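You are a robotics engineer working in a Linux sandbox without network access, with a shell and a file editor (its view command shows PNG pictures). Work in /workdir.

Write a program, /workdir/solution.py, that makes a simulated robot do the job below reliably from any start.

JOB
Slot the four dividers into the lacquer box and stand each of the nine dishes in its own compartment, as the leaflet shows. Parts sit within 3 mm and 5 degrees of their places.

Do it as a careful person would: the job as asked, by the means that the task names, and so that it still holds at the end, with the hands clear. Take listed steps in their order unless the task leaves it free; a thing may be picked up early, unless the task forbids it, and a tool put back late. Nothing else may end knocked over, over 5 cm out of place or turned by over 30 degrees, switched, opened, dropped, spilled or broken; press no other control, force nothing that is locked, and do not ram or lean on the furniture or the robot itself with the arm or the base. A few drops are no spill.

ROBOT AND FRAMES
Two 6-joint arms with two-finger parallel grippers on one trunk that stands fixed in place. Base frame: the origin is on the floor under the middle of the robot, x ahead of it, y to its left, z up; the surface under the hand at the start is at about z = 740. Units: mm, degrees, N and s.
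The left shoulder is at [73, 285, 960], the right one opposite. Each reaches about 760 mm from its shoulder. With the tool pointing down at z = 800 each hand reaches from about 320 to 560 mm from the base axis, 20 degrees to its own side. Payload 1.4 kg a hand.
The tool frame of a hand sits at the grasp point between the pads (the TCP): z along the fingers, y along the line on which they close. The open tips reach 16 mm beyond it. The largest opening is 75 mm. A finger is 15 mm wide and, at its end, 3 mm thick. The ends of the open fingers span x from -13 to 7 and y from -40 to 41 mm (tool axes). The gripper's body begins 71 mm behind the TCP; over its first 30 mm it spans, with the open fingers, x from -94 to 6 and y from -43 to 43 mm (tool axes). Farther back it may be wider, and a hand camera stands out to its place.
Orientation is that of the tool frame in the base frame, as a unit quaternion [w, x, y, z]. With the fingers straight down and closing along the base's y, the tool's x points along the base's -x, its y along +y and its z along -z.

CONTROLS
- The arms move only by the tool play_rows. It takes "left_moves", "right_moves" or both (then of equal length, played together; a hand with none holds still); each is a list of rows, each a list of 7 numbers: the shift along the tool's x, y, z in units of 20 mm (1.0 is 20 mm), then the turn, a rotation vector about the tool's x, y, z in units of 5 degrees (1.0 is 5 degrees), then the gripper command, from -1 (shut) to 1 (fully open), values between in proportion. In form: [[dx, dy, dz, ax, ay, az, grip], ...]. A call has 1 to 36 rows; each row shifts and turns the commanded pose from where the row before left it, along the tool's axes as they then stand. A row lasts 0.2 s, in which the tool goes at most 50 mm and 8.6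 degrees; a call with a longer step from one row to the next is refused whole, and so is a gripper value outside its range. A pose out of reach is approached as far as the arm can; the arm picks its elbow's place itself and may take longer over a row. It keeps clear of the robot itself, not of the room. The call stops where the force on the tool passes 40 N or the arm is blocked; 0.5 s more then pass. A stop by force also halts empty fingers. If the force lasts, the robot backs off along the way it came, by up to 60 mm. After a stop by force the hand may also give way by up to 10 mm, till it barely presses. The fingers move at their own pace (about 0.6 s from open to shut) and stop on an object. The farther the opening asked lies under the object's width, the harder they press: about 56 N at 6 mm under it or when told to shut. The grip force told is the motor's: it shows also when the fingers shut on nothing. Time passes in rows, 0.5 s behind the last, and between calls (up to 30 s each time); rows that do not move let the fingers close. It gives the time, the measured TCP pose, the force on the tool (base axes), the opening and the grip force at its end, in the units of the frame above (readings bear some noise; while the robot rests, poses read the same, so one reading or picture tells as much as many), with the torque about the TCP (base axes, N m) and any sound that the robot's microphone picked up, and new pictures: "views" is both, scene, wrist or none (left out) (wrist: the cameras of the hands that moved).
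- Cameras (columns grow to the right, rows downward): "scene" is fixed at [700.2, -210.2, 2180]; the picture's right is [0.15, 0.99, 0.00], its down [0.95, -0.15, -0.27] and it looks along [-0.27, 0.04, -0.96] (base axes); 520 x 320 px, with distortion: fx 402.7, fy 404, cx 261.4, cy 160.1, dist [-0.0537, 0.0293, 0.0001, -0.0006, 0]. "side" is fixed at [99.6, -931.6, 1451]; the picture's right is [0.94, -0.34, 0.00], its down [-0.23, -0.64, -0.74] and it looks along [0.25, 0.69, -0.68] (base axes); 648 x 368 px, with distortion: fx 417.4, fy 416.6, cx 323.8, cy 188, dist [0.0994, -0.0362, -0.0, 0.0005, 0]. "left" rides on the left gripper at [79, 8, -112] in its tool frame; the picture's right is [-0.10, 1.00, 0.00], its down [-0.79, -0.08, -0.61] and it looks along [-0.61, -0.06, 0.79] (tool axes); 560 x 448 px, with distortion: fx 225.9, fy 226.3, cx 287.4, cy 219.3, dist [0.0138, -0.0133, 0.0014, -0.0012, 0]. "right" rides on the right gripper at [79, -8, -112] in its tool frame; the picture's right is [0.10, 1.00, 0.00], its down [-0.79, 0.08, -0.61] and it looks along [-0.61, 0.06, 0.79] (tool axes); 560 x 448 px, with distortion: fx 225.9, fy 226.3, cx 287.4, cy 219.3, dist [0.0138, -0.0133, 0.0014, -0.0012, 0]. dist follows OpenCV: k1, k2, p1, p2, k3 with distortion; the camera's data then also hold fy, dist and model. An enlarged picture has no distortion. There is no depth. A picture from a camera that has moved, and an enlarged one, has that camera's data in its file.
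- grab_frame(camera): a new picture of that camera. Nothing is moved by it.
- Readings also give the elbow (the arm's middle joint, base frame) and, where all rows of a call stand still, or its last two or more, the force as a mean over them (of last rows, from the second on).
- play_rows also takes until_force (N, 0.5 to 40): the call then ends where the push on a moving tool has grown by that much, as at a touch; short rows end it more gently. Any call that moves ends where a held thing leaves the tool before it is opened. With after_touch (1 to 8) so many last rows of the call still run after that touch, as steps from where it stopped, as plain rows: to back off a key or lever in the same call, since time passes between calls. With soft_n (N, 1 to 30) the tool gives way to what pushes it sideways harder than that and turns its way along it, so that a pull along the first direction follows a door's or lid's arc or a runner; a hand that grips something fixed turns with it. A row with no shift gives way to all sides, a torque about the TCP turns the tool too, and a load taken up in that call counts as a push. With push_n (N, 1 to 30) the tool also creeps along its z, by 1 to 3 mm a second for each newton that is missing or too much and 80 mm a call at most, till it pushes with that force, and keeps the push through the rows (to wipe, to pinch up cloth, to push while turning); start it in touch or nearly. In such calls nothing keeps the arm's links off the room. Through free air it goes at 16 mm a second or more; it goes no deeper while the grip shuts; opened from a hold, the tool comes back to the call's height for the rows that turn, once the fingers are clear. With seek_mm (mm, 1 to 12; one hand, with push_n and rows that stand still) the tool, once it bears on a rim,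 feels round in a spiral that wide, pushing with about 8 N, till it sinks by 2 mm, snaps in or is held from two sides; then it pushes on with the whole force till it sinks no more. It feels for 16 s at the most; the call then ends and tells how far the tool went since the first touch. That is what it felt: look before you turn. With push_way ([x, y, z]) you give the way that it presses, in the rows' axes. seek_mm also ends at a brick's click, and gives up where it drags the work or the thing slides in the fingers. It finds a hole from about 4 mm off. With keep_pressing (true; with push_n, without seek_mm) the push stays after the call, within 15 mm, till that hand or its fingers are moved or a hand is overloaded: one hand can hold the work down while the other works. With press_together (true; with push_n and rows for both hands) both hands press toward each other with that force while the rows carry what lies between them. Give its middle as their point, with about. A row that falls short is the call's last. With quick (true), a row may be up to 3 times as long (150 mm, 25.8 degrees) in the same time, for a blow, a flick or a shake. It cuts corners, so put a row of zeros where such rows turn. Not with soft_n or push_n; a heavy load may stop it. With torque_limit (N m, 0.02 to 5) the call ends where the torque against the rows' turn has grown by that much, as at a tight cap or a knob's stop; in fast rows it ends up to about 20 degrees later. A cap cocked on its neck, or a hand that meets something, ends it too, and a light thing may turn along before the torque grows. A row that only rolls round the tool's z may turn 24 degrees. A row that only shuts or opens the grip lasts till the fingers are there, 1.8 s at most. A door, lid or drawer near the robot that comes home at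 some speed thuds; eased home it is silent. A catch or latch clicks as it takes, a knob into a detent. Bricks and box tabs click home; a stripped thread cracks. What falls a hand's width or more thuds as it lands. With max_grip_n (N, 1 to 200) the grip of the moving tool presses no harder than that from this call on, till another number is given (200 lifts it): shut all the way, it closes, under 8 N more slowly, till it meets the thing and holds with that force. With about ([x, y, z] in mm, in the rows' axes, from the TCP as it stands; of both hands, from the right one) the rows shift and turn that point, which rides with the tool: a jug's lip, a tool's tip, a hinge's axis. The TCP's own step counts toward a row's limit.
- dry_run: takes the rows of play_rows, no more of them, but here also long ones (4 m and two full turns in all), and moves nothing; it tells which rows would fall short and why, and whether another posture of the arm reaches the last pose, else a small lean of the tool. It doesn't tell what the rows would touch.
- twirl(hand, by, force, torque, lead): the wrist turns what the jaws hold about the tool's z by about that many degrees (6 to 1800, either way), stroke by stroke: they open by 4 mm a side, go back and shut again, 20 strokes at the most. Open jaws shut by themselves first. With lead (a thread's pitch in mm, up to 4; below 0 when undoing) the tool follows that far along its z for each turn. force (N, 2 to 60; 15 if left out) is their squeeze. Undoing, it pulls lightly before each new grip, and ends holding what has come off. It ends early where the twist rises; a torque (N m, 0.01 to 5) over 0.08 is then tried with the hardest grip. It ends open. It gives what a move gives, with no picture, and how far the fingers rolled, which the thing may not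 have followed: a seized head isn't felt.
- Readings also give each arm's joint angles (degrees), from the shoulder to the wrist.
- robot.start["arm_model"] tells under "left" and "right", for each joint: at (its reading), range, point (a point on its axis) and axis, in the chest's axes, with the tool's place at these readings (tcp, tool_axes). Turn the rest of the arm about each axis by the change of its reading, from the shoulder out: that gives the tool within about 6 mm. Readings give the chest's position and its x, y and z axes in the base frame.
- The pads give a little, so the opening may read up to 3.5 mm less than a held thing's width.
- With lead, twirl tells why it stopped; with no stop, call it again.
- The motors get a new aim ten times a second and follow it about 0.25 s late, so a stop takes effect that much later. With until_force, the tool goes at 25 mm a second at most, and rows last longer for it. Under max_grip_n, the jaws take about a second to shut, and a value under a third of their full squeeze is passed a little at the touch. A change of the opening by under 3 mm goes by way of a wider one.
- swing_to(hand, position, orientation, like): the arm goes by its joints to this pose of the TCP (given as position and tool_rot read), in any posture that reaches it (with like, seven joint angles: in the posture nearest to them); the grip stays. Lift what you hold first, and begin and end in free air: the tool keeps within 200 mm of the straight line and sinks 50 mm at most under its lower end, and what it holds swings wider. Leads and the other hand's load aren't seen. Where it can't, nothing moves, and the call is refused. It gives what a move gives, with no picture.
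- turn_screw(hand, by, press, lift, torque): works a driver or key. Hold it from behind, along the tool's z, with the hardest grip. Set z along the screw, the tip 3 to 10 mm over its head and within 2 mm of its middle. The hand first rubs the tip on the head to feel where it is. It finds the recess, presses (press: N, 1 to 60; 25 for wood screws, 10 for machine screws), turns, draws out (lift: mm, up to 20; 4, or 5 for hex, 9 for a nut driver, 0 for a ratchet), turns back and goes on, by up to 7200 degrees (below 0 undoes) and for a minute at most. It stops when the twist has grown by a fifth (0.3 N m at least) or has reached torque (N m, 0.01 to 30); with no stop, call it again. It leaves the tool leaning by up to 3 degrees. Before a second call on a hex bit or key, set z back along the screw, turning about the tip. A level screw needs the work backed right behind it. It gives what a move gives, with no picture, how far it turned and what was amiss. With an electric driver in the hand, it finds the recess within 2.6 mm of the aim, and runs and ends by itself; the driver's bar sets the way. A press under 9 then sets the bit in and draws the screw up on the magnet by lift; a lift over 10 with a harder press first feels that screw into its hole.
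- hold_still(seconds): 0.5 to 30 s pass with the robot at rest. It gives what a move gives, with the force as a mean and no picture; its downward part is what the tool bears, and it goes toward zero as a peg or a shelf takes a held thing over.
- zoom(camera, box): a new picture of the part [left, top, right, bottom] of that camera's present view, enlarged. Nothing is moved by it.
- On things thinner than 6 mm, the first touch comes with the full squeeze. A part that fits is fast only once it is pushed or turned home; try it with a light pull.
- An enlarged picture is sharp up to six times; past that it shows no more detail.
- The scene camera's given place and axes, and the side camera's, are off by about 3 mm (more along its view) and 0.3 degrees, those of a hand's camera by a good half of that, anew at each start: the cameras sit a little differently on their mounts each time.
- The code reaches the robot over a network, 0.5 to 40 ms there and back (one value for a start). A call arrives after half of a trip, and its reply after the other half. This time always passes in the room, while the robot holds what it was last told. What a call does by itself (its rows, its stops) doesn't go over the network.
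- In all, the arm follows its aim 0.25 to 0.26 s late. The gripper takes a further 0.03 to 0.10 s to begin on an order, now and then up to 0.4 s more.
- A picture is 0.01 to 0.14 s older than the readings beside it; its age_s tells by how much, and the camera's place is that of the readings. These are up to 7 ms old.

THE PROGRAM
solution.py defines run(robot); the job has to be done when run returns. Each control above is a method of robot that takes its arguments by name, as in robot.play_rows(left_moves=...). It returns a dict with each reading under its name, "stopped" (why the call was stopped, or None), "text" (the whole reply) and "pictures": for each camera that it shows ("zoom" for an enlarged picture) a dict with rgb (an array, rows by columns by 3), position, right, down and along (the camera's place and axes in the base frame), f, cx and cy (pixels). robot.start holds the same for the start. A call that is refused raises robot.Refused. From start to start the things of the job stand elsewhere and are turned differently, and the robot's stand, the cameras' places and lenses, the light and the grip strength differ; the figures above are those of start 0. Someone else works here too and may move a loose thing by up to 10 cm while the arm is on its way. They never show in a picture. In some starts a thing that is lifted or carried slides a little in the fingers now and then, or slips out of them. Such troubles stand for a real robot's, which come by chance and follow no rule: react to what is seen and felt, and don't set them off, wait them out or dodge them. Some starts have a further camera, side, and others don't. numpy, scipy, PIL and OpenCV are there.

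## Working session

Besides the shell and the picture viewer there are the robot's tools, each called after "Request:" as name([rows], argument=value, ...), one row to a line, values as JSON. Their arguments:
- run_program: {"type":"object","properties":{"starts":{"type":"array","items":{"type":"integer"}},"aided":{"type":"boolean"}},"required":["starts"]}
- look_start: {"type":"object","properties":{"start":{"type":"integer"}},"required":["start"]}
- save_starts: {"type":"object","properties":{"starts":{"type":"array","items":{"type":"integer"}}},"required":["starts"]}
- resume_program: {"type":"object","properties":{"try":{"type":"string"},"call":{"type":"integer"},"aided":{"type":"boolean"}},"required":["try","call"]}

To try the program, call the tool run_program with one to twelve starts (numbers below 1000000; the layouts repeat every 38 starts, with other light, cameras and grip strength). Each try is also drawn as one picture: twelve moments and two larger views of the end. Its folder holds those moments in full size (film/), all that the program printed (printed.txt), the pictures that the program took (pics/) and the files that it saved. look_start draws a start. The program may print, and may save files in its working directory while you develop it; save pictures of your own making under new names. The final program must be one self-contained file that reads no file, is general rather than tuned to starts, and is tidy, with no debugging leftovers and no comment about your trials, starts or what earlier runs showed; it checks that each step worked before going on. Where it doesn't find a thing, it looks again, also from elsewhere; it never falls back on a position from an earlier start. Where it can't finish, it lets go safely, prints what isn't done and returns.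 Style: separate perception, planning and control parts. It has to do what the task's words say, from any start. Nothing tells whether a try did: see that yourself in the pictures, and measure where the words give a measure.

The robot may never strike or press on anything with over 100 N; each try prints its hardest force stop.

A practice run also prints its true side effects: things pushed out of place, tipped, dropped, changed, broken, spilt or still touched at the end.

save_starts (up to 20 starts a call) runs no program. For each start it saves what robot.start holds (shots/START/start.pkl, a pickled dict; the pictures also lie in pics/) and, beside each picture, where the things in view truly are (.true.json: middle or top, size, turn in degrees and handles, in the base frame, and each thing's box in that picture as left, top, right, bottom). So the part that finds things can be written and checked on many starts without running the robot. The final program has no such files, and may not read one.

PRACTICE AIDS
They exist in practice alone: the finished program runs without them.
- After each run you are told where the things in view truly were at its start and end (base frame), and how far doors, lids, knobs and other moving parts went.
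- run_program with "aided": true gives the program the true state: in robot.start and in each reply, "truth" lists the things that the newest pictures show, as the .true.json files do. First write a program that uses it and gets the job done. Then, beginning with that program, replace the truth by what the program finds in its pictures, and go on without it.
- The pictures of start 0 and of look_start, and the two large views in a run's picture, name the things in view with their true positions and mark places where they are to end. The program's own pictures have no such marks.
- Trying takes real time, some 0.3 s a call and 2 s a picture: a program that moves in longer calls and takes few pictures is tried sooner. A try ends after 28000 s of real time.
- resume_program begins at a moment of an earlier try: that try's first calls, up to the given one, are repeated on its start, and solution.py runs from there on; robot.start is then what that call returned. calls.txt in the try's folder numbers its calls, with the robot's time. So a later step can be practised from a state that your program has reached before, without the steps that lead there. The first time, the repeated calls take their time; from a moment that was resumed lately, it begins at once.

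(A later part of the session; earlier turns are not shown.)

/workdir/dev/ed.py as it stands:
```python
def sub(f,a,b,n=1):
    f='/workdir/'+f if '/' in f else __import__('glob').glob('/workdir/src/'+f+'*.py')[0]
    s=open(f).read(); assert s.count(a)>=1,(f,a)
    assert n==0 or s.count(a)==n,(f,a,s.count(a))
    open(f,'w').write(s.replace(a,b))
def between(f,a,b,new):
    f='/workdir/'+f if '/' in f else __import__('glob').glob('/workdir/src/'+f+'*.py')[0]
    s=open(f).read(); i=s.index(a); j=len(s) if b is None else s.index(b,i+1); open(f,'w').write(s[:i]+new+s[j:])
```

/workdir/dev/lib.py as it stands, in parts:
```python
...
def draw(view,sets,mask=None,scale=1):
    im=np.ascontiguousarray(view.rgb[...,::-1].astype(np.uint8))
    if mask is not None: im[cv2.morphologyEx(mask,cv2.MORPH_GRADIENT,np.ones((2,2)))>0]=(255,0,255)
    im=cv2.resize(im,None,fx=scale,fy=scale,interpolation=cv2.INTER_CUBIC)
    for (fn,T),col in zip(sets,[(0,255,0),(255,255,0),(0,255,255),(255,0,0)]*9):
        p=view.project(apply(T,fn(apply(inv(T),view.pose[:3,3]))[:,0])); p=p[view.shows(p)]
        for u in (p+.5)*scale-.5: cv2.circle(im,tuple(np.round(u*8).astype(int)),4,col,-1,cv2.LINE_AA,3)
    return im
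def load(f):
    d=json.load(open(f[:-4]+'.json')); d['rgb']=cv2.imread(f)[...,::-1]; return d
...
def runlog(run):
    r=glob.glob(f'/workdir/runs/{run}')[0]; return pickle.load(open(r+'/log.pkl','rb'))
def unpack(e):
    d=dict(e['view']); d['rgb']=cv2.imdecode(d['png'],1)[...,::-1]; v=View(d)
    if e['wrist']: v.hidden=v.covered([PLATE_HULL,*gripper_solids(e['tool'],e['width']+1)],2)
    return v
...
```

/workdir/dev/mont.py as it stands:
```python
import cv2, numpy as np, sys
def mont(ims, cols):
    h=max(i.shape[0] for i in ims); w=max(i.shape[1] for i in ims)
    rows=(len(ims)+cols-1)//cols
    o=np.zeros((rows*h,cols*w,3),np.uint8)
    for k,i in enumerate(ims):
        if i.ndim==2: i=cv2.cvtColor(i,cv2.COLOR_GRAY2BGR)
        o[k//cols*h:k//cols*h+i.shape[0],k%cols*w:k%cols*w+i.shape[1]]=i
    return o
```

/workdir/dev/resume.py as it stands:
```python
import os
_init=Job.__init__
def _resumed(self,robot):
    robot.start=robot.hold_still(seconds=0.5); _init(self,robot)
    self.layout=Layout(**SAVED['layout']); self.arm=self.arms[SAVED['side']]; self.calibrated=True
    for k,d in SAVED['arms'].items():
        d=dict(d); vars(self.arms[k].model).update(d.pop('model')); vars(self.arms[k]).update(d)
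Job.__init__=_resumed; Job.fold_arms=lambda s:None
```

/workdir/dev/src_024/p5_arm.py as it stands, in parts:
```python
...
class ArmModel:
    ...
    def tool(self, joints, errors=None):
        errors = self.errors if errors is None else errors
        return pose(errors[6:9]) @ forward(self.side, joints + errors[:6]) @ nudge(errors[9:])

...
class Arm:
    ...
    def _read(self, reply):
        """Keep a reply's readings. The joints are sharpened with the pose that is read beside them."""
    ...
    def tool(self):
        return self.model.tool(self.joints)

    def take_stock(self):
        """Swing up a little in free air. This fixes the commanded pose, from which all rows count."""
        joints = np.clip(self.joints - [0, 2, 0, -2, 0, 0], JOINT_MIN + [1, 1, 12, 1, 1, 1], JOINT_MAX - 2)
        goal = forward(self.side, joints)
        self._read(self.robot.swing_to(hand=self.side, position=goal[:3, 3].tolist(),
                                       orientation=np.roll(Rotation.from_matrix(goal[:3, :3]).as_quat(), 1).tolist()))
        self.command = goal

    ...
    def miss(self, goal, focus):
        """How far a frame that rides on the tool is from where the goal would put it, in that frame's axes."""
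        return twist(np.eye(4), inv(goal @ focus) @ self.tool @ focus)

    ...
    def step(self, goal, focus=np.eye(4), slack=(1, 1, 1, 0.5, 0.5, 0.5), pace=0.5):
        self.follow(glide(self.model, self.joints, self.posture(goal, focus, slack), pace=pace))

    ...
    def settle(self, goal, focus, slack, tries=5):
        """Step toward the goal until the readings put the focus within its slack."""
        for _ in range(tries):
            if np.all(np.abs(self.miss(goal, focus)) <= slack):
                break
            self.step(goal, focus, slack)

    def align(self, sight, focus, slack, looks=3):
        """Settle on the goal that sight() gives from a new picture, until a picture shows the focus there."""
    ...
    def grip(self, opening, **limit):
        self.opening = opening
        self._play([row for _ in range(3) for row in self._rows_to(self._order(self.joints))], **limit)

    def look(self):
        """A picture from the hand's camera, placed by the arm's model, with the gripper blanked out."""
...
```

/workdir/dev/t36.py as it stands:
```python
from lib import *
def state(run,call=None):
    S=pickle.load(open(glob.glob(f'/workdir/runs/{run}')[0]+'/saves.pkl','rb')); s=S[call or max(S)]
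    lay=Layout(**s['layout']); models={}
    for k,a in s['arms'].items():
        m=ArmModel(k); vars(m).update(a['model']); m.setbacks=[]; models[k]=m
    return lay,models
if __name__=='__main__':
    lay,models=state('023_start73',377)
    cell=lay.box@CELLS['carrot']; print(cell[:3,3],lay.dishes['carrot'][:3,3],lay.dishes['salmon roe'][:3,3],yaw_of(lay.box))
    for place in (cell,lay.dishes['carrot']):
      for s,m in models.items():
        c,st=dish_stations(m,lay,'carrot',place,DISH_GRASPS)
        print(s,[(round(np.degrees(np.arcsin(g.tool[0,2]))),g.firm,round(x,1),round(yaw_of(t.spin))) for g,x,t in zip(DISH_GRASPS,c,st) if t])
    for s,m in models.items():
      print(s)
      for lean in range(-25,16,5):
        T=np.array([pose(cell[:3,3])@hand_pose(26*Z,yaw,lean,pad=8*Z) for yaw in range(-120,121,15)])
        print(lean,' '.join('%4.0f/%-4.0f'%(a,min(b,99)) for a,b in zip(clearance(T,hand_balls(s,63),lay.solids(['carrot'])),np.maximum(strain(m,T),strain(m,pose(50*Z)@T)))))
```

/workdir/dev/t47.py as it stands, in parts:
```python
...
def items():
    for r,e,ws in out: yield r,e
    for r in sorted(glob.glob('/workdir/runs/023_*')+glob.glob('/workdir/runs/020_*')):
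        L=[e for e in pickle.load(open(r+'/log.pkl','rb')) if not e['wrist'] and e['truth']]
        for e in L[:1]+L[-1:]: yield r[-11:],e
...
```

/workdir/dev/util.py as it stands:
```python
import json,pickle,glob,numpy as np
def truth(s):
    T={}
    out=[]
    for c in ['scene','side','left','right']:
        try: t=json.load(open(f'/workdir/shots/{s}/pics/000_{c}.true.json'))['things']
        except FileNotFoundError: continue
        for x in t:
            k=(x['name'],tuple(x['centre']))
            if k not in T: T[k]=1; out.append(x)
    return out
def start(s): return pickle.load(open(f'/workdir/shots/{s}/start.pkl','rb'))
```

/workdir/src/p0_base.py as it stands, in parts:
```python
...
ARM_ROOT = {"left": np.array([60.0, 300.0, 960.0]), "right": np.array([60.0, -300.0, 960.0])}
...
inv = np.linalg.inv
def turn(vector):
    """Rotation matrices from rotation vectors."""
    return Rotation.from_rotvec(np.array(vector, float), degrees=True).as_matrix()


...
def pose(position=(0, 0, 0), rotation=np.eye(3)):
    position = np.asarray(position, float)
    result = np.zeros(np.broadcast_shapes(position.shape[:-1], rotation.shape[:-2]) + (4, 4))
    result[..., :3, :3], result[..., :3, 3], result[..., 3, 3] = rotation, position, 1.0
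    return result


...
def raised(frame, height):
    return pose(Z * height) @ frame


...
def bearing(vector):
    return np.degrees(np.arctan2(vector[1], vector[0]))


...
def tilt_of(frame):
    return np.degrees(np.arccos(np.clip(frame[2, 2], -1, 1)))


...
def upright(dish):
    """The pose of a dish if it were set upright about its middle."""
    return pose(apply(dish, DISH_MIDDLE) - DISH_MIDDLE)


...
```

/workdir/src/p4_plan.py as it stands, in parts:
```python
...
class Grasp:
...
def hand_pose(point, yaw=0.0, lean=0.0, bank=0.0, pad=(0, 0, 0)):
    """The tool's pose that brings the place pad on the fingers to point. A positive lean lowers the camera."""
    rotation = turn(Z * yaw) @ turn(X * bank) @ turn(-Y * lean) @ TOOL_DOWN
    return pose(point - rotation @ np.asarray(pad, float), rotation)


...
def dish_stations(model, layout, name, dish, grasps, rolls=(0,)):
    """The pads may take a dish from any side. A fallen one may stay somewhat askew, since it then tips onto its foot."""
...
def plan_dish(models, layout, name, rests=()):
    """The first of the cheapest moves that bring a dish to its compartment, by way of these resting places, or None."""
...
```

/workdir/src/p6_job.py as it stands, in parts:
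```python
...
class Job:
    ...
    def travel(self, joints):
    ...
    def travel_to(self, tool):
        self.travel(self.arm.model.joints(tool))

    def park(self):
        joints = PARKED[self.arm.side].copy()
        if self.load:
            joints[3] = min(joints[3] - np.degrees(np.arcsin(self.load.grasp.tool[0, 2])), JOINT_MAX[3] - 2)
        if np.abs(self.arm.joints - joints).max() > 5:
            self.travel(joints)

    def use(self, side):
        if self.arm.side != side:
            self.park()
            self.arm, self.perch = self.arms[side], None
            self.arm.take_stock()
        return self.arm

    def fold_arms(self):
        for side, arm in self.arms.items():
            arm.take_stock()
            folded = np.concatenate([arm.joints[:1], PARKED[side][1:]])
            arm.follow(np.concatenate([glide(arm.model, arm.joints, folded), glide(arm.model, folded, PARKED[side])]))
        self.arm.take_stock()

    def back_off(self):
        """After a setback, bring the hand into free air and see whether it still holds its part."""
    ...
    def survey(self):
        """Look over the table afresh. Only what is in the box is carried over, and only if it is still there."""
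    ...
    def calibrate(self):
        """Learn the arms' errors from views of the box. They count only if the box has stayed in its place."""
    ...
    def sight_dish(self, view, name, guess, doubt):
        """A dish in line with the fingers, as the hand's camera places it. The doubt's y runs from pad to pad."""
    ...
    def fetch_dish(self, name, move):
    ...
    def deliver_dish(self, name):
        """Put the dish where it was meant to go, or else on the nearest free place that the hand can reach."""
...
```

View /workdir/dev/a.png

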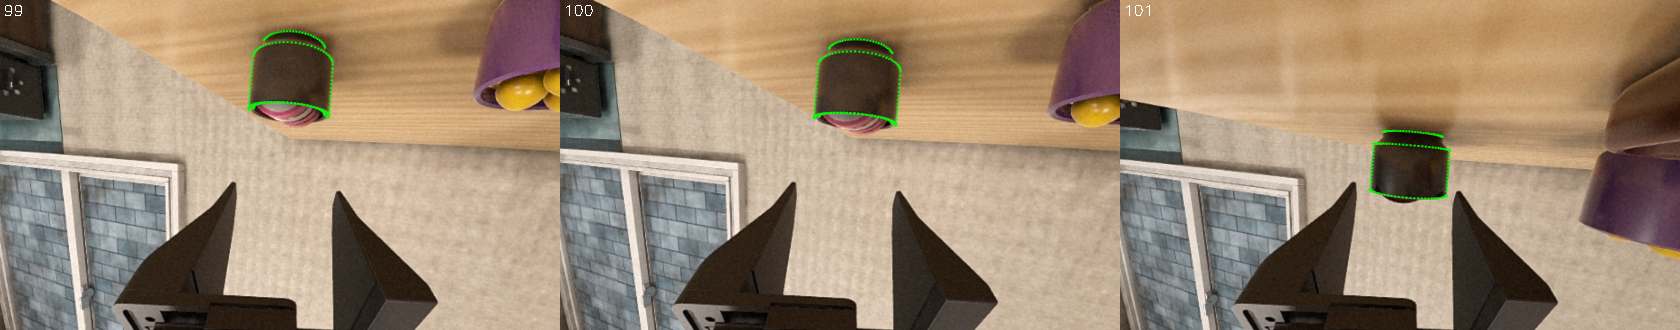

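```bash
cd /workdir/dev; cat > t55.py <<'E'
from t36 import *
lay,models=state('028_start72',63); m=models['right']
G=[Grasp(hand_pose((-10, 0, h), lean=l, pad=(3, 0, 16)),0,False) for l,h in ((50,26),(56,26),(59,28),(62,30),(64,32),(66,33))]
for n,d in lay.dishes.items():
    c,st=dish_stations(m,lay,n,d,G); print(n,d[:3,3],c)
L=runlog('028_start72'); print(L[101]['joints'],L[101]['tool'][:3,3],unpack(L[101]).pose[:3,3], L[101]['fits'][-1]['pose'][:3,3])
E
python3 t55.py; cat build.py; grep -n "c32[0-9]\|^ *32[0-9]" ../runs/028_start72/calls.txt | cut -c1-200 | head
```

```text
lotus root [ 358.36 -485.58  742.  ] [1.94 2.81 3.29 3.82 4.32 5.33]
egg roll [ 610.86 -294.18  742.  ] [0.   0.02 0.03 0.16 0.36 1.07]
chestnut [ 710.8  -400.38  742.  ] [0.41 0.4  0.46 0.62 0.76 1.24]
black bean [ 497.21 -517.31  742.  ] [0.22 0.29 0.34 0.5  0.73 1.45]
fish cake [ 748.85 -513.11  742.  ] [ inf  inf  inf 3.68 2.22 2.04]
salmon roe [ 510.53 -241.17  742.  ] [0.12 0.22 0.24 0.29 0.5  1.27]
prawn [ 323.64 -234.55  742.  ] [2.64 3.29 3.69 4.27 4.85 6.01]
carrot [ 323.74 -365.35  742.  ] [2.85 3.53 3.93 4.48 4.92 5.85]
kelp roll [ 515.81 -374.33  742.  ] [0.19 0.28 0.31 0.37 0.6  1.35]
[-16.62  83.74  35.74  -1.58  -2.7   -0.3 ] [ 733.36 -512.31  783.21] [ 607.43 -473.97  757.55] [ 754.56 -518.34  739.53]
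import glob,sys,pickle,base64
def part(a):
    if '@' in a:
        run,call=a.split('@'); d=pickle.load(open(f'/workdir/runs/{run}/saves.pkl','rb'))[int(call)]
        return "import base64\nSAVED=pickle.loads(base64.b64decode(%r))\n"%base64.b64encode(pickle.dumps(d))+open('/workdir/dev/resume.py').read()
    return open('/workdir/dev/'+a+'.py').read()
parts=[open(f).read() for f in sorted(glob.glob('/workdir/src/p*.py'))]+[part(a) for a in sys.argv[1:]]
open('/workdir/solution.py','w').write('\n\n\n'.join(p.strip('\n') for p in parts)+'\n')
compile(open('/workdir/solution.py').read(),'solution.py','exec')
320:320 624.9 s grab_frame
321:321 638.4 s play_rows
322:322 638.4 s grab_frame
323:323 640.4 s play_rows
324:324 642.6 s play_rows
325:325 644.4 s play_rows
326:326 646.1 s play_rows
327:327 648.8 s play_rows
328:328 648.8 s grab_frame
329:329 650.0 s play_rows
```

```bash
cd /workdir/dev; cat > far.py <<'E'
def _run(robot):
    J=Job(robot); J.fold_arms(); J.survey(); J.calibrate(); L=J.layout; arm=J.use('right'); m=arm.model
    q=np.array([-30.,70,30,15,0,0]); J.travel(q)
    out=turn(Z*-30)@X
    for k in range(14):
        d=arm.command[:3,:3].T@out*2/20
        r=robot.play_rows(right_moves=[[*d.tolist(),0,0,0,1.],[0,0,0,0,0,0,1.]])
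        print('OUT',k,np.hypot(*(np.array(r['right_position'])-ARM_ROOT['right'])[:2]).round(1),r['right_position'][2],r['right_joint angles'],r['right_elbow'],[ (a,b) for a,b in r.items() if 'reach' in a])
    arm._read(r); arm.take_stock(); J.park()
    name='black bean'; dish=L.dishes[name]
    for short,force in ((4,30),(4,8),(8,30),(8,8),(8,3),(12,3),(12,8),(12,1.5),(16,3)):
        g=Grasp(hand_pose((-short,0,32),lean=64,pad=(3,0,16)),0,False); L.dishes[name]=dish
        (st,)=dish_stations(m,L,name,dish,[g])[1]
        focus, slack = pose(8 * Z, g.tool[:3, :3].T), (1, 2, 2.5, 1.2, 2, 3)
        def sight(doubt=2):
            nonlocal dish
            dish=J.sight_dish(arm.look(),name,dish,(doubt,doubt/2,0.8,.6,.6,.6)); return upright(dish)@st.spin@g.tool
        arm.opening=63; J.travel_to(pose(st.way)@upright(dish)@st.spin@g.tool); goal=sight(6)
        arm.settle(pose(0.6*st.way)@goal,focus,(5,2,7,2,3,3)); arm.settle(goal,focus,slack); goal=arm.align(sight,focus,slack)
        tr=lambda:{t['name']:t for t in STATE['truth']}.get(name+' dish',{}).get('centre')
        t0=tr(); miss=arm.miss(goal,focus)[:3]
        arm.grip(0,max_grip_n=force); W=[arm.width]
        try:
            back=(dish@st.spin)[:3,0]*-6*[1,1,0]
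            arm.step(pose(back)@arm.tool,pace=.25); W.append(arm.width)
            for _ in range(3): W.append(robot.hold_still(seconds=1)['right_gripper_width'])
        except Trouble: pass
        arm.grip(63); arm.step(pose(st.way)@goal); v=arm.look(); t1=tr()
        print('RESULT',short,force,miss,W,t0,t1)
        dish=pose(np.array(t1)-t0)@upright(dish)
E
cd ..; python3 dev/build.py trace far
```

```text
(no output)
```

Request:
run_program(starts=[72], aided=true)

```text
start 72: the program ran to its end; ended at 503 s after 306 calls; force stops 0; side effects: none; picture: runs/029_start72/film.png
truly, at the start (base frame, mm): lacquer box middle [506.0, -43.0, 755.0], turned 97.0 degrees; plain divider middle [515.0, 260.0, 755.0], turned 0.0 degrees; black divider middle [515.0, 310.0, 755.0], turned 0.0 degrees; plain divider middle [515.0, 160.0, 755.0], turned 0.0 degrees; black divider middle [515.0, 210.0, 755.0], turned 0.0 degrees; black bean dish middle [501.0, -520.0, 760.0], turned 141.0 degrees; egg roll dish middle [615.0, -296.0, 764.0], turned -40.0 degrees; kelp roll dish middle [520.0, -376.0, 764.0], turned 115.0 degrees; fish cake dish middle [753.0, -517.0, 760.0], turned -84.0 degrees; prawn dish middle [330.0, -236.0, 762.0], turned -156.0 degrees; chestnut dish middle [716.0, -403.0, 760.0], turned 166.0 degrees; lotus root dish middle [362.0, -489.0, 760.0], turned 17.0 degrees; salmon roe dish middle [515.0, -243.0, 764.0], turned 169.0 degrees; carrot dish middle [330.0, -367.0, 762.0], turned 117.0 degrees; divider tray middle [515.0, 235.0, 746.0], turned -90.0 degrees; serving tray middle [515.0, -325.0, 746.0], turned -90.0 degrees
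truly, at the end (base frame, mm): lacquer box middle [506.0, -43.0, 755.0], turned 97.0 degrees; plain divider middle [515.0, 260.0, 755.0], turned 0.0 degrees; black divider middle [515.0, 310.0, 755.0], turned 0.0 degrees; plain divider middle [515.0, 160.0, 755.0], turned 0.0 degrees; black divider middle [515.0, 210.0, 755.0], turned 0.0 degrees; black bean dish middle [586.0, -570.0, 760.0], turned -155.0 degrees; egg roll dish middle [615.0, -296.0, 764.0], turned -40.0 degrees; kelp roll dish middle [520.0, -376.0, 764.0], turned 115.0 degrees; fish cake dish middle [753.0, -517.0, 760.0], turned -84.0 degrees; prawn dish middle [330.0, -236.0, 760.0], turned -156.0 degrees; chestnut dish middle [716.0, -403.0, 760.0], turned 166.0 degrees; lotus root dish middle [361.0, -489.0, 760.0], turned 18.0 degrees; salmon roe dish middle [515.0, -243.0, 764.0], turned 169.0 degrees; carrot dish middle [329.0, -367.0, 760.0], turned 117.0 degrees; serving tray middle [515.0, -325.0, 746.0], turned -90.0 degrees
```

```bash
cd /workdir; grep "OUT\|RESULT\|TROUBLE\|Error" runs/029_start72/printed.txt | cut -c1-260
```

```text
OUT 0 722.8 932.5 [-30.0, 72.2, 0.0, 24.6, 17.4, 89.6, -0.3] [294.8, -435.9, 1041.0] []
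OUT 1 722.9 927.8 [-30.0, 73.5, 0.0, 22.6, 18.6, 89.6, -0.3] [297.1, -436.0, 1035.1] []
OUT 2 724.3 930.0 [-30.0, 76.0, 0.0, 17.2, 21.4, 89.6, -0.3] [298.9, -437.9, 1024.0] []
OUT 3 723.4 926.0 [-30.0, 76.0, 0.0, 17.8, 21.4, 89.6, -0.3] [298.9, -437.9, 1024.0] []
OUT 4 723.3 926.0 [-30.0, 76.0, 0.0, 17.8, 21.4, 89.6, -0.3] [298.9, -437.9, 1024.0] [('right hand out of reach, approached as far as the arm can', 'row 1 (row 1: the arm is stretched; short by 5.0 mm and 0.0 degrees)')]
OUT 5 723.3 925.9 [-30.0, 76.0, 0.0, 17.8, 21.4, 89.6, -0.3] [298.9, -437.9, 1024.0] []
OUT 6 723.3 925.8 [-30.0, 76.0, 0.0, 17.8, 21.4, 89.6, -0.3] [298.9, -437.9, 1024.0] [('right hand out of reach, approached as far as the arm can', 'row 1 (row 1: the arm is stretched; short by 3.0 mm and 0.0 degrees)')]
OUT 7 723.1 916.6 [-30.0, 76.1, 0.0, 19.2, 20.5, 89.6, -0.3] [299.2, -438.0, 1023.1] []
OUT 8 723.1 916.6 [-30.0, 76.1, 0.0, 19.2, 20.5, 89.6, -0.3] [299.2, -438.0, 1023.1] [('right hand out of reach, approached as far as the arm can', 'row 1 (row 1: the arm is stretched; short by 3.0 mm and 0.0 degrees)')]
OUT 9 723.9 919.1 [-30.0, 76.1, 0.0, 18.9, 20.5, 89.6, -0.3] [299.0, -438.0, 1024.1] []
OUT 10 723.9 919.1 [-30.0, 76.1, 0.0, 18.9, 20.5, 89.6, -0.3] [299.0, -438.0, 1024.1] [('right hand out of reach, approached as far as the arm can', 'row 1 (row 1: the arm is stretched; short by 4.0 mm and 0.0 degrees)')]
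OUT 11 725.7 929.9 [-30.0, 75.4, 0.0, 18.8, 19.9, 89.6, -0.3] [299.0, -437.9, 1025.9] []
OUT 12 726.3 934.1 [-29.9, 75.4, 0.0, 18.2, 19.9, 89.6, -0.3] [299.0, -437.9, 1025.9] [('right hand out of reach, approached as far as the arm can', 'row 1 (row 1: the arm is stretched; short by 3.0 mm and 0.0 degrees)')]
OUT 13 726.3 934.1 [-29.9, 75.5, 0.0, 18.2, 19.9, 89.6, -0.3] [299.0, -437.9, 1025.9] []
RESULT 4 30 [1.27 2.29 2.26] [38.0, 0.2, 0.2, 0.2, 0.2] [501.0, -520.0, 760.0] [518.0, -532.0, 760.0]
RESULT 4 8 [-1.87 -0.21  3.14] [43.8, 14.0, 0.0, 0.0, 0.0] [518.0, -532.0, 760.0] [529.0, -541.0, 760.0]
RESULT 8 30 [-1.97  0.41  5.29] [38.4, 0.0, 0.0, 0.0, 0.0] [529.0, -541.0, 760.0] [539.0, -550.0, 760.0]
RESULT 8 8 [-1.62  2.08  7.24] [46.8, 19.8, 0.0, 0.0, 0.0] [539.0, -550.0, 760.0] [543.0, -549.0, 760.0]
RESULT 8 3 [-2.45  5.02  6.36] [46.6, 17.2, 0.0, 0.0, 0.0] [543.0, -549.0, 760.0] [553.0, -551.0, 760.0]
RESULT 12 3 [-0.19 -0.98  2.06] [0.0, 0.0, 0.0, 0.0, 0.0] [553.0, -551.0, 760.0] [566.0, -559.0, 760.0]
RESULT 12 8 [0.05 0.05 1.71] [41.2, 6.6, 0.0, 0.0, 0.0] [566.0, -559.0, 760.0] [573.0, -564.0, 760.0]
RESULT 12 1.5 [-0.87 -1.21 -0.68] [47.4, 14.4, 0.0, 0.0, 0.0] [573.0, -564.0, 760.0] [581.0, -570.0, 760.0]
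RESULT 16 3 [-0.21  1.08  0.96] [47.2, 17.2, 0.0, 0.0, 0.0] [581.0, -570.0, 760.0] [586.0, -570.0, 760.0]
```

```bash
cd /workdir/dev; cat > far.py <<'E'
def _run(robot):
    J=Job(robot); J.fold_arms(); J.survey(); J.calibrate(); L=J.layout; arm=J.use('right'); m=arm.model
    name='kelp roll'; dish=L.dishes[name]
    for lean,h,short,force in ((56,26,0,30),(56,26,3,30),(56,26,6,30),(56,26,6,8),(56,26,9,8),(64,32,-2,30),(64,32,1,30),(64,32,4,30),(64,32,4,8),(64,35,-2,30),(64,35,1,30),(64,37,-4,30)):
        g=Grasp(hand_pose((-short,0,h),lean=lean,pad=(3,0,16)),0,False); L.dishes[name]=dish
        (st,)=dish_stations(m,L,name,dish,[g])[1]
        focus, slack = pose(8 * Z, g.tool[:3, :3].T), (1, 2, 1.5, 1.2, 2, 3)
        def sight(doubt=2):
            nonlocal dish
            dish=J.sight_dish(arm.look(),name,dish,(doubt,doubt/2,doubt/2,.6,.6,.6)); return upright(dish)@st.spin@g.tool
        arm.opening=63; J.travel_to(pose(st.way)@upright(dish)@st.spin@g.tool); goal=sight(6)
        arm.settle(pose(0.6*st.way)@goal,focus,(5,2,7,2,3,3)); arm.settle(goal,focus,slack); goal=arm.align(sight,focus,slack)
        tr=lambda:{t['name']:t for t in STATE['truth']}.get(name+' dish',{}).get('centre')
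        t0=tr(); miss=arm.miss(goal,focus)[:3]
        arm.grip(0,max_grip_n=force); W=[arm.width]; v=arm.look()
        try:
            back=(upright(dish)@st.spin)[:3,0]*-4*[1,1,0]
            arm.step(pose(back)@arm.tool,pace=.25); W.append(arm.width)
            for _ in range(2): W.append(robot.hold_still(seconds=1)['right_gripper_width'])
        except Trouble: pass
        arm.grip(63); arm.step(pose(st.way)@goal); arm.look(); t1=tr()
        print('RESULT #%d'%v.index,lean,h,short,force,miss,W,t0,t1)
        dish=pose(np.array(t1)-t0)@upright(dish)
E
cd ..; python3 dev/build.py trace far
```

```text
(no output)
```

Request:
run_program(starts=[73], aided=true)

```text
start 73: the program ran to its end; ended at 424 s after 288 calls; force stops 0; side effects: none; picture: runs/030_start73/film.png
truly, at the start (base frame, mm): lacquer box middle [300.0, 1.0, 755.0], turned -92.0 degrees; plain divider middle [360.0, 310.0, 755.0], turned -1.0 degrees; black divider middle [361.0, 360.0, 755.0], turned -1.0 degrees; plain divider middle [359.0, 210.0, 755.0], turned -1.0 degrees; black divider middle [359.0, 260.0, 755.0], turned -1.0 degrees; black bean dish middle [456.0, -367.0, 764.0], turned -27.0 degrees; egg roll dish middle [491.0, 104.0, 760.0], turned 135.0 degrees; kelp roll dish middle [674.0, -316.0, 760.0], turned 162.0 degrees; fish cake dish middle [456.0, -456.0, 760.0], turned 175.0 degrees; prawn dish middle [265.0, -193.0, 764.0], turned 58.0 degrees; chestnut dish middle [451.0, -196.0, 764.0], turned -36.0 degrees; lotus root dish middle [367.0, -463.0, 760.0], turned 149.0 degrees; salmon roe dish middle [368.0, -344.0, 764.0], turned -124.0 degrees; carrot dish middle [245.0, -309.0, 764.0], turned -66.0 degrees; serving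 tray middle [365.0, -275.0, 746.0], turned -90.0 degrees; divider tray middle [360.0, 285.0, 746.0], turned -91.0 degrees
truly, at the end (base frame, mm): lacquer box middle [300.0, 1.0, 755.0], turned -92.0 degrees; plain divider middle [360.0, 310.0, 755.0], turned -1.0 degrees; black divider middle [361.0, 360.0, 755.0], turned -1.0 degrees; plain divider middle [359.0, 210.0, 755.0], turned -1.0 degrees; black divider middle [359.0, 260.0, 755.0], turned -1.0 degrees; black bean dish middle [456.0, -367.0, 764.0], turned -27.0 degrees; egg roll dish middle [491.0, 104.0, 760.0], turned 135.0 degrees; kelp roll dish middle [628.0, -316.0, 760.0], turned 154.0 degrees; fish cake dish middle [456.0, -456.0, 760.0], turned 175.0 degrees; prawn dish middle [265.0, -193.0, 764.0], turned 58.0 degrees; chestnut dish middle [451.0, -196.0, 764.0], turned -36.0 degrees; lotus root dish middle [367.0, -463.0, 760.0], turned 149.0 degrees; salmon roe dish middle [368.0, -344.0, 764.0], turned -124.0 degrees; carrot dish middle [245.0, -309.0, 764.0], turned -66.0 degrees; serving tray middle [365.0, -275.0, 746.0], turned -90.0 degrees; lacquer box leaflet middle [646.0, 0.0, 873.0], turned -89.0 degrees
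```

```bash
cd /workdir; grep "OUT\|RESULT\|TROUBLE\|Error" runs/030_start73/printed.txt | cut -c1-260
```

```text
RESULT #18 56 26 0 30 [-0.43 -1.13  0.07] [50.0, 50.0, 50.0, 50.0] [674.0, -316.0, 760.0] [669.0, -317.0, 760.0]
RESULT #23 56 26 3 30 [-0.07  0.73 -0.48] [50.0, 50.0, 50.0, 50.0] [669.0, -317.0, 760.0] [665.0, -316.0, 760.0]
RESULT #28 56 26 6 30 [-0.82  0.27  0.32] [49.7, 49.7, 49.7, 49.7] [665.0, -316.0, 760.0] [661.0, -316.0, 760.0]
RESULT #33 56 26 6 8 [ 0.34 -0.49  1.49] [50.8, 50.4, 50.4, 50.4] [661.0, -316.0, 760.0] [660.0, -316.0, 760.0]
RESULT #38 56 26 9 8 [-0.21 -0.03  0.11] [50.4, 50.0, 50.0, 50.0] [660.0, -316.0, 760.0] [656.0, -316.0, 760.0]
RESULT #44 64 32 -2 30 [-1.48 -0.97  0.11] [49.7, 49.7, 49.7, 49.7] [656.0, -316.0, 760.0] [651.0, -316.0, 760.0]
RESULT #49 64 32 1 30 [0.3  1.22 1.2 ] [49.7, 49.7, 49.7, 49.7] [651.0, -316.0, 760.0] [647.0, -315.0, 760.0]
RESULT #55 64 32 4 30 [-2.33 -1.63  0.62] [49.7, 49.7, 49.7, 49.7] [647.0, -315.0, 760.0] [642.0, -316.0, 760.0]
RESULT #61 64 32 4 8 [0.79 0.27 3.95] [50.0, 50.0, 50.0, 50.0] [642.0, -316.0, 760.0] [638.0, -316.0, 760.0]
RESULT #66 64 35 -2 30 [-0.32 -0.02  0.68] [49.7, 49.7, 49.7, 49.7] [638.0, -316.0, 760.0] [634.0, -316.0, 760.0]
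RESULT #71 64 35 1 30 [ 0.62 -0.06  1.39] [49.7, 49.7, 49.7, 49.7] [634.0, -316.0, 760.0] [631.0, -316.0, 760.0]
RESULT #75 64 37 -4 30 [-0.81 -0.92  0.69] [49.7, 49.7, 49.7, 49.7] [631.0, -316.0, 760.0] [628.0, -316.0, 760.0]
```

```bash
cd /workdir/dev; cat > t56.py <<'E'
from lib import *
import re
ims=[]
for run in ('029_start72','030_start73'):
    L=runlog(run); t=open('/workdir/runs/%s/printed.txt'%run).read().split('\n'); idx=[]
    for i,l in enumerate(t):
        if 'grip 0 ' in l: idx.append([int(re.search(r'#(\d+)',x)[1]) for x in t[:i] if re.match(r'   #\d+',x)][-1])
    for k,i in enumerate(idx):
        e=L[i]; v=unpack(e); d=e['fits'][-1]['pose']; T=e['tool']
        print(run,i,'mount',(inv(T)@v.pose)[:3,3],'dish',d[:3,3],'tilt %.1f'%tilt_of(d),'cam z %.1f'%v.pose[2,3],[t['centre'] for t in e['truth'] if t['name'].startswith('kelp' if '73' in run else 'black bean')],v.focal)
        if k in ((0,1,6,8) if '72' in run else (0,4,7,8)):
            im=draw(v,[(dish_outline,d),(partial(finger_outline,opening=63),T)],None,3)[330:720,630:1080]; ims.append(im)
cv2.imwrite('a.png',np.vstack([np.hstack(ims[:4]),np.hstack(ims[4:])]))
E
python3 t56.py
```

```text
029_start72 21 mount [  76.54   -6.61 -109.95] dish [ 497.82 -523.44  735.35] tilt 1.6 cam z 759.0 [[501.0, -520.0, 760.0]] [225.9 226.3]
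029_start72 26 mount [  76.54   -6.61 -109.95] dish [ 514.79 -535.14  735.8 ] tilt 1.6 cam z 759.2 [[518.0, -532.0, 760.0]] [225.9 226.3]
029_start72 31 mount [  76.54   -6.61 -109.95] dish [ 525.51 -545.58  735.73] tilt 2.6 cam z 761.5 [[529.0, -541.0, 760.0]] [225.9 226.3]
029_start72 36 mount [  76.54   -6.61 -109.95] dish [ 535.03 -554.6   735.78] tilt 2.6 cam z 763.7 [[539.0, -550.0, 760.0]] [225.9 226.3]
029_start72 41 mount [  76.54   -6.61 -109.95] dish [ 539.4  -553.48  736.01] tilt 2.2 cam z 763.1 [[543.0, -549.0, 760.0]] [225.9 226.3]
029_start72 44 mount [  76.54   -6.61 -109.95] dish [ 550.46 -553.7   735.97] tilt 1.7 cam z 756.2 [[553.0, -551.0, 760.0]] [225.9 226.3]
029_start72 48 mount [  76.54   -6.61 -109.95] dish [ 562.54 -562.43  736.2 ] tilt 2.1 cam z 758.2 [[566.0, -559.0, 760.0]] [225.9 226.3]
029_start72 52 mount [  76.54   -6.61 -109.95] dish [ 570.59 -567.36  736.58] tilt 1.9 cam z 755.2 [[573.0, -564.0, 760.0]] [225.9 226.3]
029_start72 56 mount [  76.54   -6.61 -109.95] dish [ 577.   -573.79  736.23] tilt 2.6 cam z 757.6 [[581.0, -570.0, 760.0]] [225.9 226.3]
030_start73 17 mount [  78.97   -6.87 -113.89] dish [ 670.09 -315.01  739.25] tilt 2.1 cam z 776.6 [[674.0, -316.0, 760.0]] [225.9 226.3]
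030_start73 22 mount [  78.97   -6.87 -113.89] dish [ 665.44 -317.77  739.19] tilt 2.1 cam z 773.0 [[669.0, -317.0, 760.0]] [225.9 226.3]
030_start73 27 mount [  78.97   -6.87 -113.89] dish [ 661.87 -317.11  738.97] tilt 2.3 cam z 775.7 [[665.0, -316.0, 760.0]] [225.9 226.3]
030_start73 32 mount [  78.97   -6.87 -113.89] dish [ 657.65 -316.55  738.99] tilt 2.0 cam z 776.4 [[661.0, -316.0, 760.0]] [225.9 226.3]
030_start73 37 mount [  78.97   -6.87 -113.89] dish [ 657.11 -316.21  739.14] tilt 1.9 cam z 775.3 [[660.0, -316.0, 760.0]] [225.9 226.3]
030_start73 43 mount [  78.97   -6.87 -113.89] dish [ 652.27 -313.68  738.98] tilt 1.8 cam z 760.2 [[656.0, -316.0, 760.0]] [225.9 226.3]
030_start73 48 mount [  78.97   -6.87 -113.89] dish [ 647.42 -316.27  738.79] tilt 2.2 cam z 762.8 [[651.0, -316.0, 760.0]] [225.9 226.3]
030_start73 54 mount [  78.97   -6.87 -113.89] dish [ 643.41 -313.81  738.24] tilt 2.4 cam z 759.7 [[647.0, -315.0, 760.0]] [225.9 226.3]
030_start73 60 mount [  78.97   -6.87 -113.89] dish [ 638.27 -314.95  738.52] tilt 2.0 cam z 760.4 [[642.0, -316.0, 760.0]] [225.9 226.3]
030_start73 65 mount [  78.97   -6.87 -113.89] dish [ 633.58 -316.45  738.98] tilt 2.1 cam z 762.2 [[638.0, -316.0, 760.0]] [225.9 226.3]
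030_start73 70 mount [  78.97   -6.87 -113.89] dish [ 630.07 -316.28  738.75] tilt 1.9 cam z 763.2 [[634.0, -316.0, 760.0]] [225.9 226.3]
030_start73 74 mount [  78.97   -6.87 -113.89] dish [ 626.52 -315.8   738.76] tilt 1.6 cam z 764.1 [[631.0, -316.0, 760.0]] [225.9 226.3]
```

View /workdir/dev/a.png

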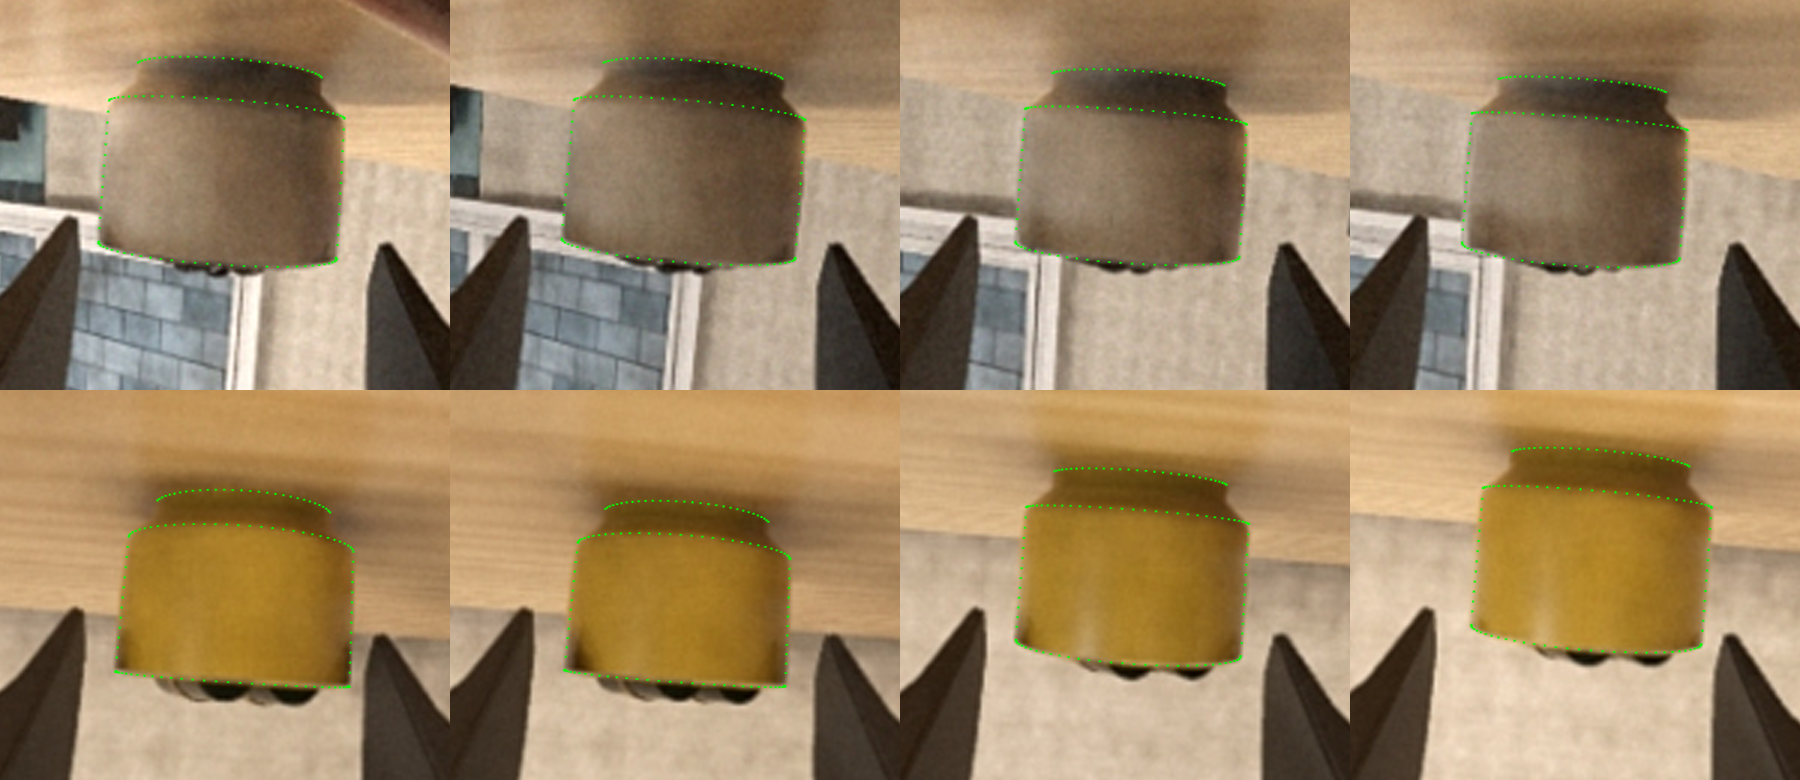

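```bash
cd /workdir/dev; cat > t57.py <<'E'
from lib import *
A=[]
for r in sorted(glob.glob('/workdir/runs/028*')):
    L=pickle.load(open(r+'/log.pkl','rb')); last=None
    for e in L:
        if e['wrist'] and e['held'] is not None and e['width']>40:
            p=(e['tool']@e['held'])[:3,3]; D=[t for t in e['truth'] if 'dish' in t['name']]
            t=min(D,key=lambda t:np.linalg.norm(p+20*Z-t['centre']),default=None)
            if t and t['name']!=last and np.linalg.norm(p+20*Z-t['centre'])<25: A.append((t['yaw']-bearing(e['tool'][:3,1]),e['width'])); last=t['name']
A=np.array(A); print(len(A))
for n in (4,6,8,10,12,14,16,18,20,24,32): z=np.exp(1j*np.radians(A[:,0])*n); print(n,abs(z.mean()).round(2),np.degrees(np.angle(z.mean())).round()/n,abs((z*(A[:,1]-A[:,1].mean())).mean()).round(3))
print(np.unique(A[:,1],return_counts=True))
E
python3 t57.py
```

```text
107
4 0.05 35.75 0.008
6 0.04 -26.333333333333332 0.003
8 0.15 1.375 0.023
10 0.01 -0.1 0.019
12 0.08 10.583333333333334 0.008
14 0.16 4.142857142857143 0.011
16 0.1 1.3125 0.027
18 0.13 -3.2222222222222223 0.021
20 0.06 -7.2 0.034
24 0.16 -0.9583333333333334 0.002
32 0.09 4.125 0.005
(array([49.6, 49.7, 49.8, 49.9, 50. , 50.1, 50.2, 50.4]), array([ 1,  2,  3,  8, 27, 13, 51,  2]))
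```

```bash
cd /workdir/dev; python3 - <<'E'
from ed import *
sub('dev/far.py',"name='kelp roll'; dish=L.dishes[name]","""name='black bean'; mv=plan_dish({'right':m},L,name); mv.stopover=pose((640,-530,740)); J.fetch_dish(name,mv); J.deliver_dish(name); dish=L.dishes[name]""")
between('dev/far.py',"((56,26,0,30)",":\n        g=","((56,26,-4,30),(56,26,0,30),(56,26,3,30),(64,32,-5,30),(64,32,-2,30),(64,35,-5,30),(64,32,1,30),(64,35,1,30),(56,26,6,30),(64,32,4,30))")
E
cd ..; python3 dev/build.py trace far
```

```text
(no output)
```

Request:
run_program(starts=[72], aided=true)

```text
start 72: the program ran to its end; ended at 132 s after 66 calls; force stops 0; side effects: none; picture: runs/031_start72/film.png
truly, at the start (base frame, mm): lacquer box middle [506.0, -43.0, 755.0], turned 97.0 degrees; plain divider middle [515.0, 260.0, 755.0], turned 0.0 degrees; black divider middle [515.0, 310.0, 755.0], turned 0.0 degrees; plain divider middle [515.0, 160.0, 755.0], turned 0.0 degrees; black divider middle [515.0, 210.0, 755.0], turned 0.0 degrees; black bean dish middle [501.0, -520.0, 760.0], turned 141.0 degrees; egg roll dish middle [615.0, -296.0, 764.0], turned -40.0 degrees; kelp roll dish middle [520.0, -376.0, 764.0], turned 115.0 degrees; fish cake dish middle [753.0, -517.0, 760.0], turned -84.0 degrees; prawn dish middle [330.0, -236.0, 762.0], turned -156.0 degrees; chestnut dish middle [716.0, -403.0, 760.0], turned 166.0 degrees; lotus root dish middle [362.0, -489.0, 760.0], turned 17.0 degrees; salmon roe dish middle [515.0, -243.0, 764.0], turned 169.0 degrees; carrot dish middle [330.0, -367.0, 762.0], turned 117.0 degrees; divider tray middle [515.0, 235.0, 746.0], turned -90.0 degrees; serving tray middle [515.0, -325.0, 746.0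], turned -90.0 degrees
truly, at the end (base frame, mm): lacquer box middle [506.0, -43.0, 755.0], turned 97.0 degrees; plain divider middle [515.0, 260.0, 755.0], turned 0.0 degrees; black divider middle [515.0, 310.0, 755.0], turned 0.0 degrees; plain divider middle [515.0, 160.0, 755.0], turned 0.0 degrees; black divider middle [515.0, 210.0, 755.0], turned 0.0 degrees; black bean dish middle [429.0, -498.0, 760.0], turned 144.0 degrees; egg roll dish middle [615.0, -296.0, 764.0], turned -40.0 degrees; kelp roll dish middle [520.0, -376.0, 764.0], turned 115.0 degrees; fish cake dish middle [753.0, -517.0, 760.0], turned -84.0 degrees; prawn dish middle [330.0, -236.0, 762.0], turned -156.0 degrees; chestnut dish middle [716.0, -403.0, 760.0], turned 166.0 degrees; lotus root dish middle [362.0, -489.0, 760.0], turned 17.0 degrees; salmon roe dish middle [515.0, -243.0, 764.0], turned 169.0 degrees; carrot dish middle [330.0, -367.0, 762.0], turned 117.0 degrees; serving tray middle [515.0, -325.0, 746.0], turned -90.0 degrees
```

```bash
cd /workdir; grep "OUT\|RESULT\|TROUBLE\|Error" runs/031_start72/printed.txt | cut -c1-260
```

```text
TROUBLE c66 the hand's camera does not show the black bean dish where it was [ 490. -514.  821.] 63.0
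```

```bash
cd /workdir/dev; python3 - <<'E'
from ed import *
sub('dev/far.py',"""name='black bean'; mv=plan_dish({'right':m},L,name); mv.stopover=pose((640,-530,740)); J.fetch_dish(name,mv); J.deliver_dish(name); dish=L.dishes[name]""","""name='black bean'
    for _ in range(4):
        try:
            L=J.layout; mv=plan_dish({'right':m},L,name); mv.stopover=pose((620,-530,740)); J.fetch_dish(name,mv); J.deliver_dish(name); dish=L.dishes[name]; break
        except Trouble: J.back_off(); J.survey()""")
E
cd ..; python3 dev/build.py trace far
```

```text
(no output)
```

Request:
run_program(starts=[72], aided=true)

```text
start 72: the program ran to its end; ended at 367 s after 241 calls; force stops 0; side effects: none; picture: runs/032_start72/film.png
truly, at the start (base frame, mm): lacquer box middle [506.0, -43.0, 755.0], turned 97.0 degrees; plain divider middle [515.0, 260.0, 755.0], turned 0.0 degrees; black divider middle [515.0, 310.0, 755.0], turned 0.0 degrees; plain divider middle [515.0, 160.0, 755.0], turned 0.0 degrees; black divider middle [515.0, 210.0, 755.0], turned 0.0 degrees; black bean dish middle [501.0, -520.0, 760.0], turned 141.0 degrees; egg roll dish middle [615.0, -296.0, 764.0], turned -40.0 degrees; kelp roll dish middle [520.0, -376.0, 764.0], turned 115.0 degrees; fish cake dish middle [753.0, -517.0, 760.0], turned -84.0 degrees; prawn dish middle [330.0, -236.0, 762.0], turned -156.0 degrees; chestnut dish middle [716.0, -403.0, 760.0], turned 166.0 degrees; lotus root dish middle [362.0, -489.0, 760.0], turned 17.0 degrees; salmon roe dish middle [515.0, -243.0, 764.0], turned 169.0 degrees; carrot dish middle [330.0, -367.0, 762.0], turned 117.0 degrees; divider tray middle [515.0, 235.0, 746.0], turned -90.0 degrees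; serving tray middle [515.0, -325.0, 746.0], turned -90.0 degrees
truly, at the end (base frame, mm): lacquer box middle [506.0, -43.0, 755.0], turned 97.0 degrees; plain divider middle [515.0, 260.0, 755.0], turned 0.0 degrees; black divider middle [515.0, 310.0, 755.0], turned 0.0 degrees; plain divider middle [515.0, 160.0, 755.0], turned 0.0 degrees; black divider middle [515.0, 210.0, 755.0], turned 0.0 degrees; black bean dish middle [591.0, -516.0, 760.0], turned 151.0 degrees; egg roll dish middle [615.0, -296.0, 764.0], turned -40.0 degrees; kelp roll dish middle [520.0, -376.0, 764.0], turned 115.0 degrees; fish cake dish middle [753.0, -517.0, 760.0], turned -84.0 degrees; prawn dish middle [330.0, -236.0, 762.0], turned -156.0 degrees; chestnut dish middle [716.0, -403.0, 760.0], turned 166.0 degrees; lotus root dish middle [362.0, -489.0, 760.0], turned 17.0 degrees; salmon roe dish middle [515.0, -243.0, 764.0], turned 169.0 degrees; carrot dish middle [330.0, -367.0, 762.0], turned 117.0 degrees; serving tray middle [515.0, -325.0, 746.0], turned -90.0 degrees
```

```bash
cd /workdir; grep "OUT\|RESULT\|TROUBLE\|Error" runs/032_start72/printed.txt | cut -c1-260
```

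```text
RESULT #24 56 26 -4 30 [-0.31  0.24  0.41] [49.8, 49.8, 49.8, 49.8] [624.0, -530.0, 760.0] [621.0, -529.0, 760.0]
RESULT #28 56 26 0 30 [-0.96 -1.26  0.04] [50.0, 50.0, 50.0, 50.0] [621.0, -529.0, 760.0] [618.0, -529.0, 760.0]
RESULT #32 56 26 3 30 [-0.43 -0.82  0.78] [49.8, 49.8, 49.8, 49.8] [618.0, -529.0, 760.0] [614.0, -528.0, 760.0]
RESULT #36 64 32 -5 30 [-0.84 -0.63  0.8 ] [49.8, 49.8, 49.8, 49.8] [614.0, -528.0, 760.0] [610.0, -527.0, 760.0]
RESULT #40 64 32 -2 30 [-0.48  0.92  0.56] [49.6, 49.6, 49.6, 49.6] [610.0, -527.0, 760.0] [607.0, -525.0, 760.0]
RESULT #44 64 35 -5 30 [0.69 0.1  1.16] [49.8, 49.8, 49.8, 49.8] [607.0, -525.0, 760.0] [604.0, -524.0, 760.0]
RESULT #50 64 32 1 30 [0.09 0.82 0.27] [49.6, 49.6, 49.6, 49.6] [604.0, -524.0, 760.0] [600.0, -522.0, 760.0]
RESULT #54 64 35 1 30 [-0.22 -1.02  0.69] [49.8, 49.8, 49.8, 49.8] [600.0, -522.0, 760.0] [596.0, -521.0, 760.0]
RESULT #59 56 26 6 30 [0.92 1.47 0.43] [49.8, 49.8, 49.8, 49.8] [596.0, -521.0, 760.0] [594.0, -519.0, 760.0]
RESULT #65 64 32 4 30 [-0.03  0.29  0.3 ] [49.6, 49.6, 49.6, 49.6] [594.0, -519.0, 760.0] [591.0, -516.0, 760.0]
```

```bash
cd /workdir/dev; python3 - <<'E'
from ed import *
between('dev/far.py',"((56,26,-4,30)",":\n        g=","((68,35,-2,30),(70,37,-2,30),(70,34,-2,30),(70,39,-2,30),(70,37,2,30),(70,37,4,30),(68,35,4,30),(66,33,6,30),(68,35,6,30),(66,33,8,30),(56,26,9,30),(56,26,12,30))")
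sub('dev/far.py',"(st,)=dish_stations(m,L,name,dish,[g])[1]","(st,)=dish_stations(m,L,name,raised(dish,25),[g])[1]")
sub('dev/far.py',"miss=arm.miss(goal,focus)[:3]","miss=(arm.miss(goal,focus)[:5],arm.force,round((arm.tool@arm.mount-dish)[2,3],1))")
E
cd ..; python3 dev/build.py trace far
```

```text
(no output)
```

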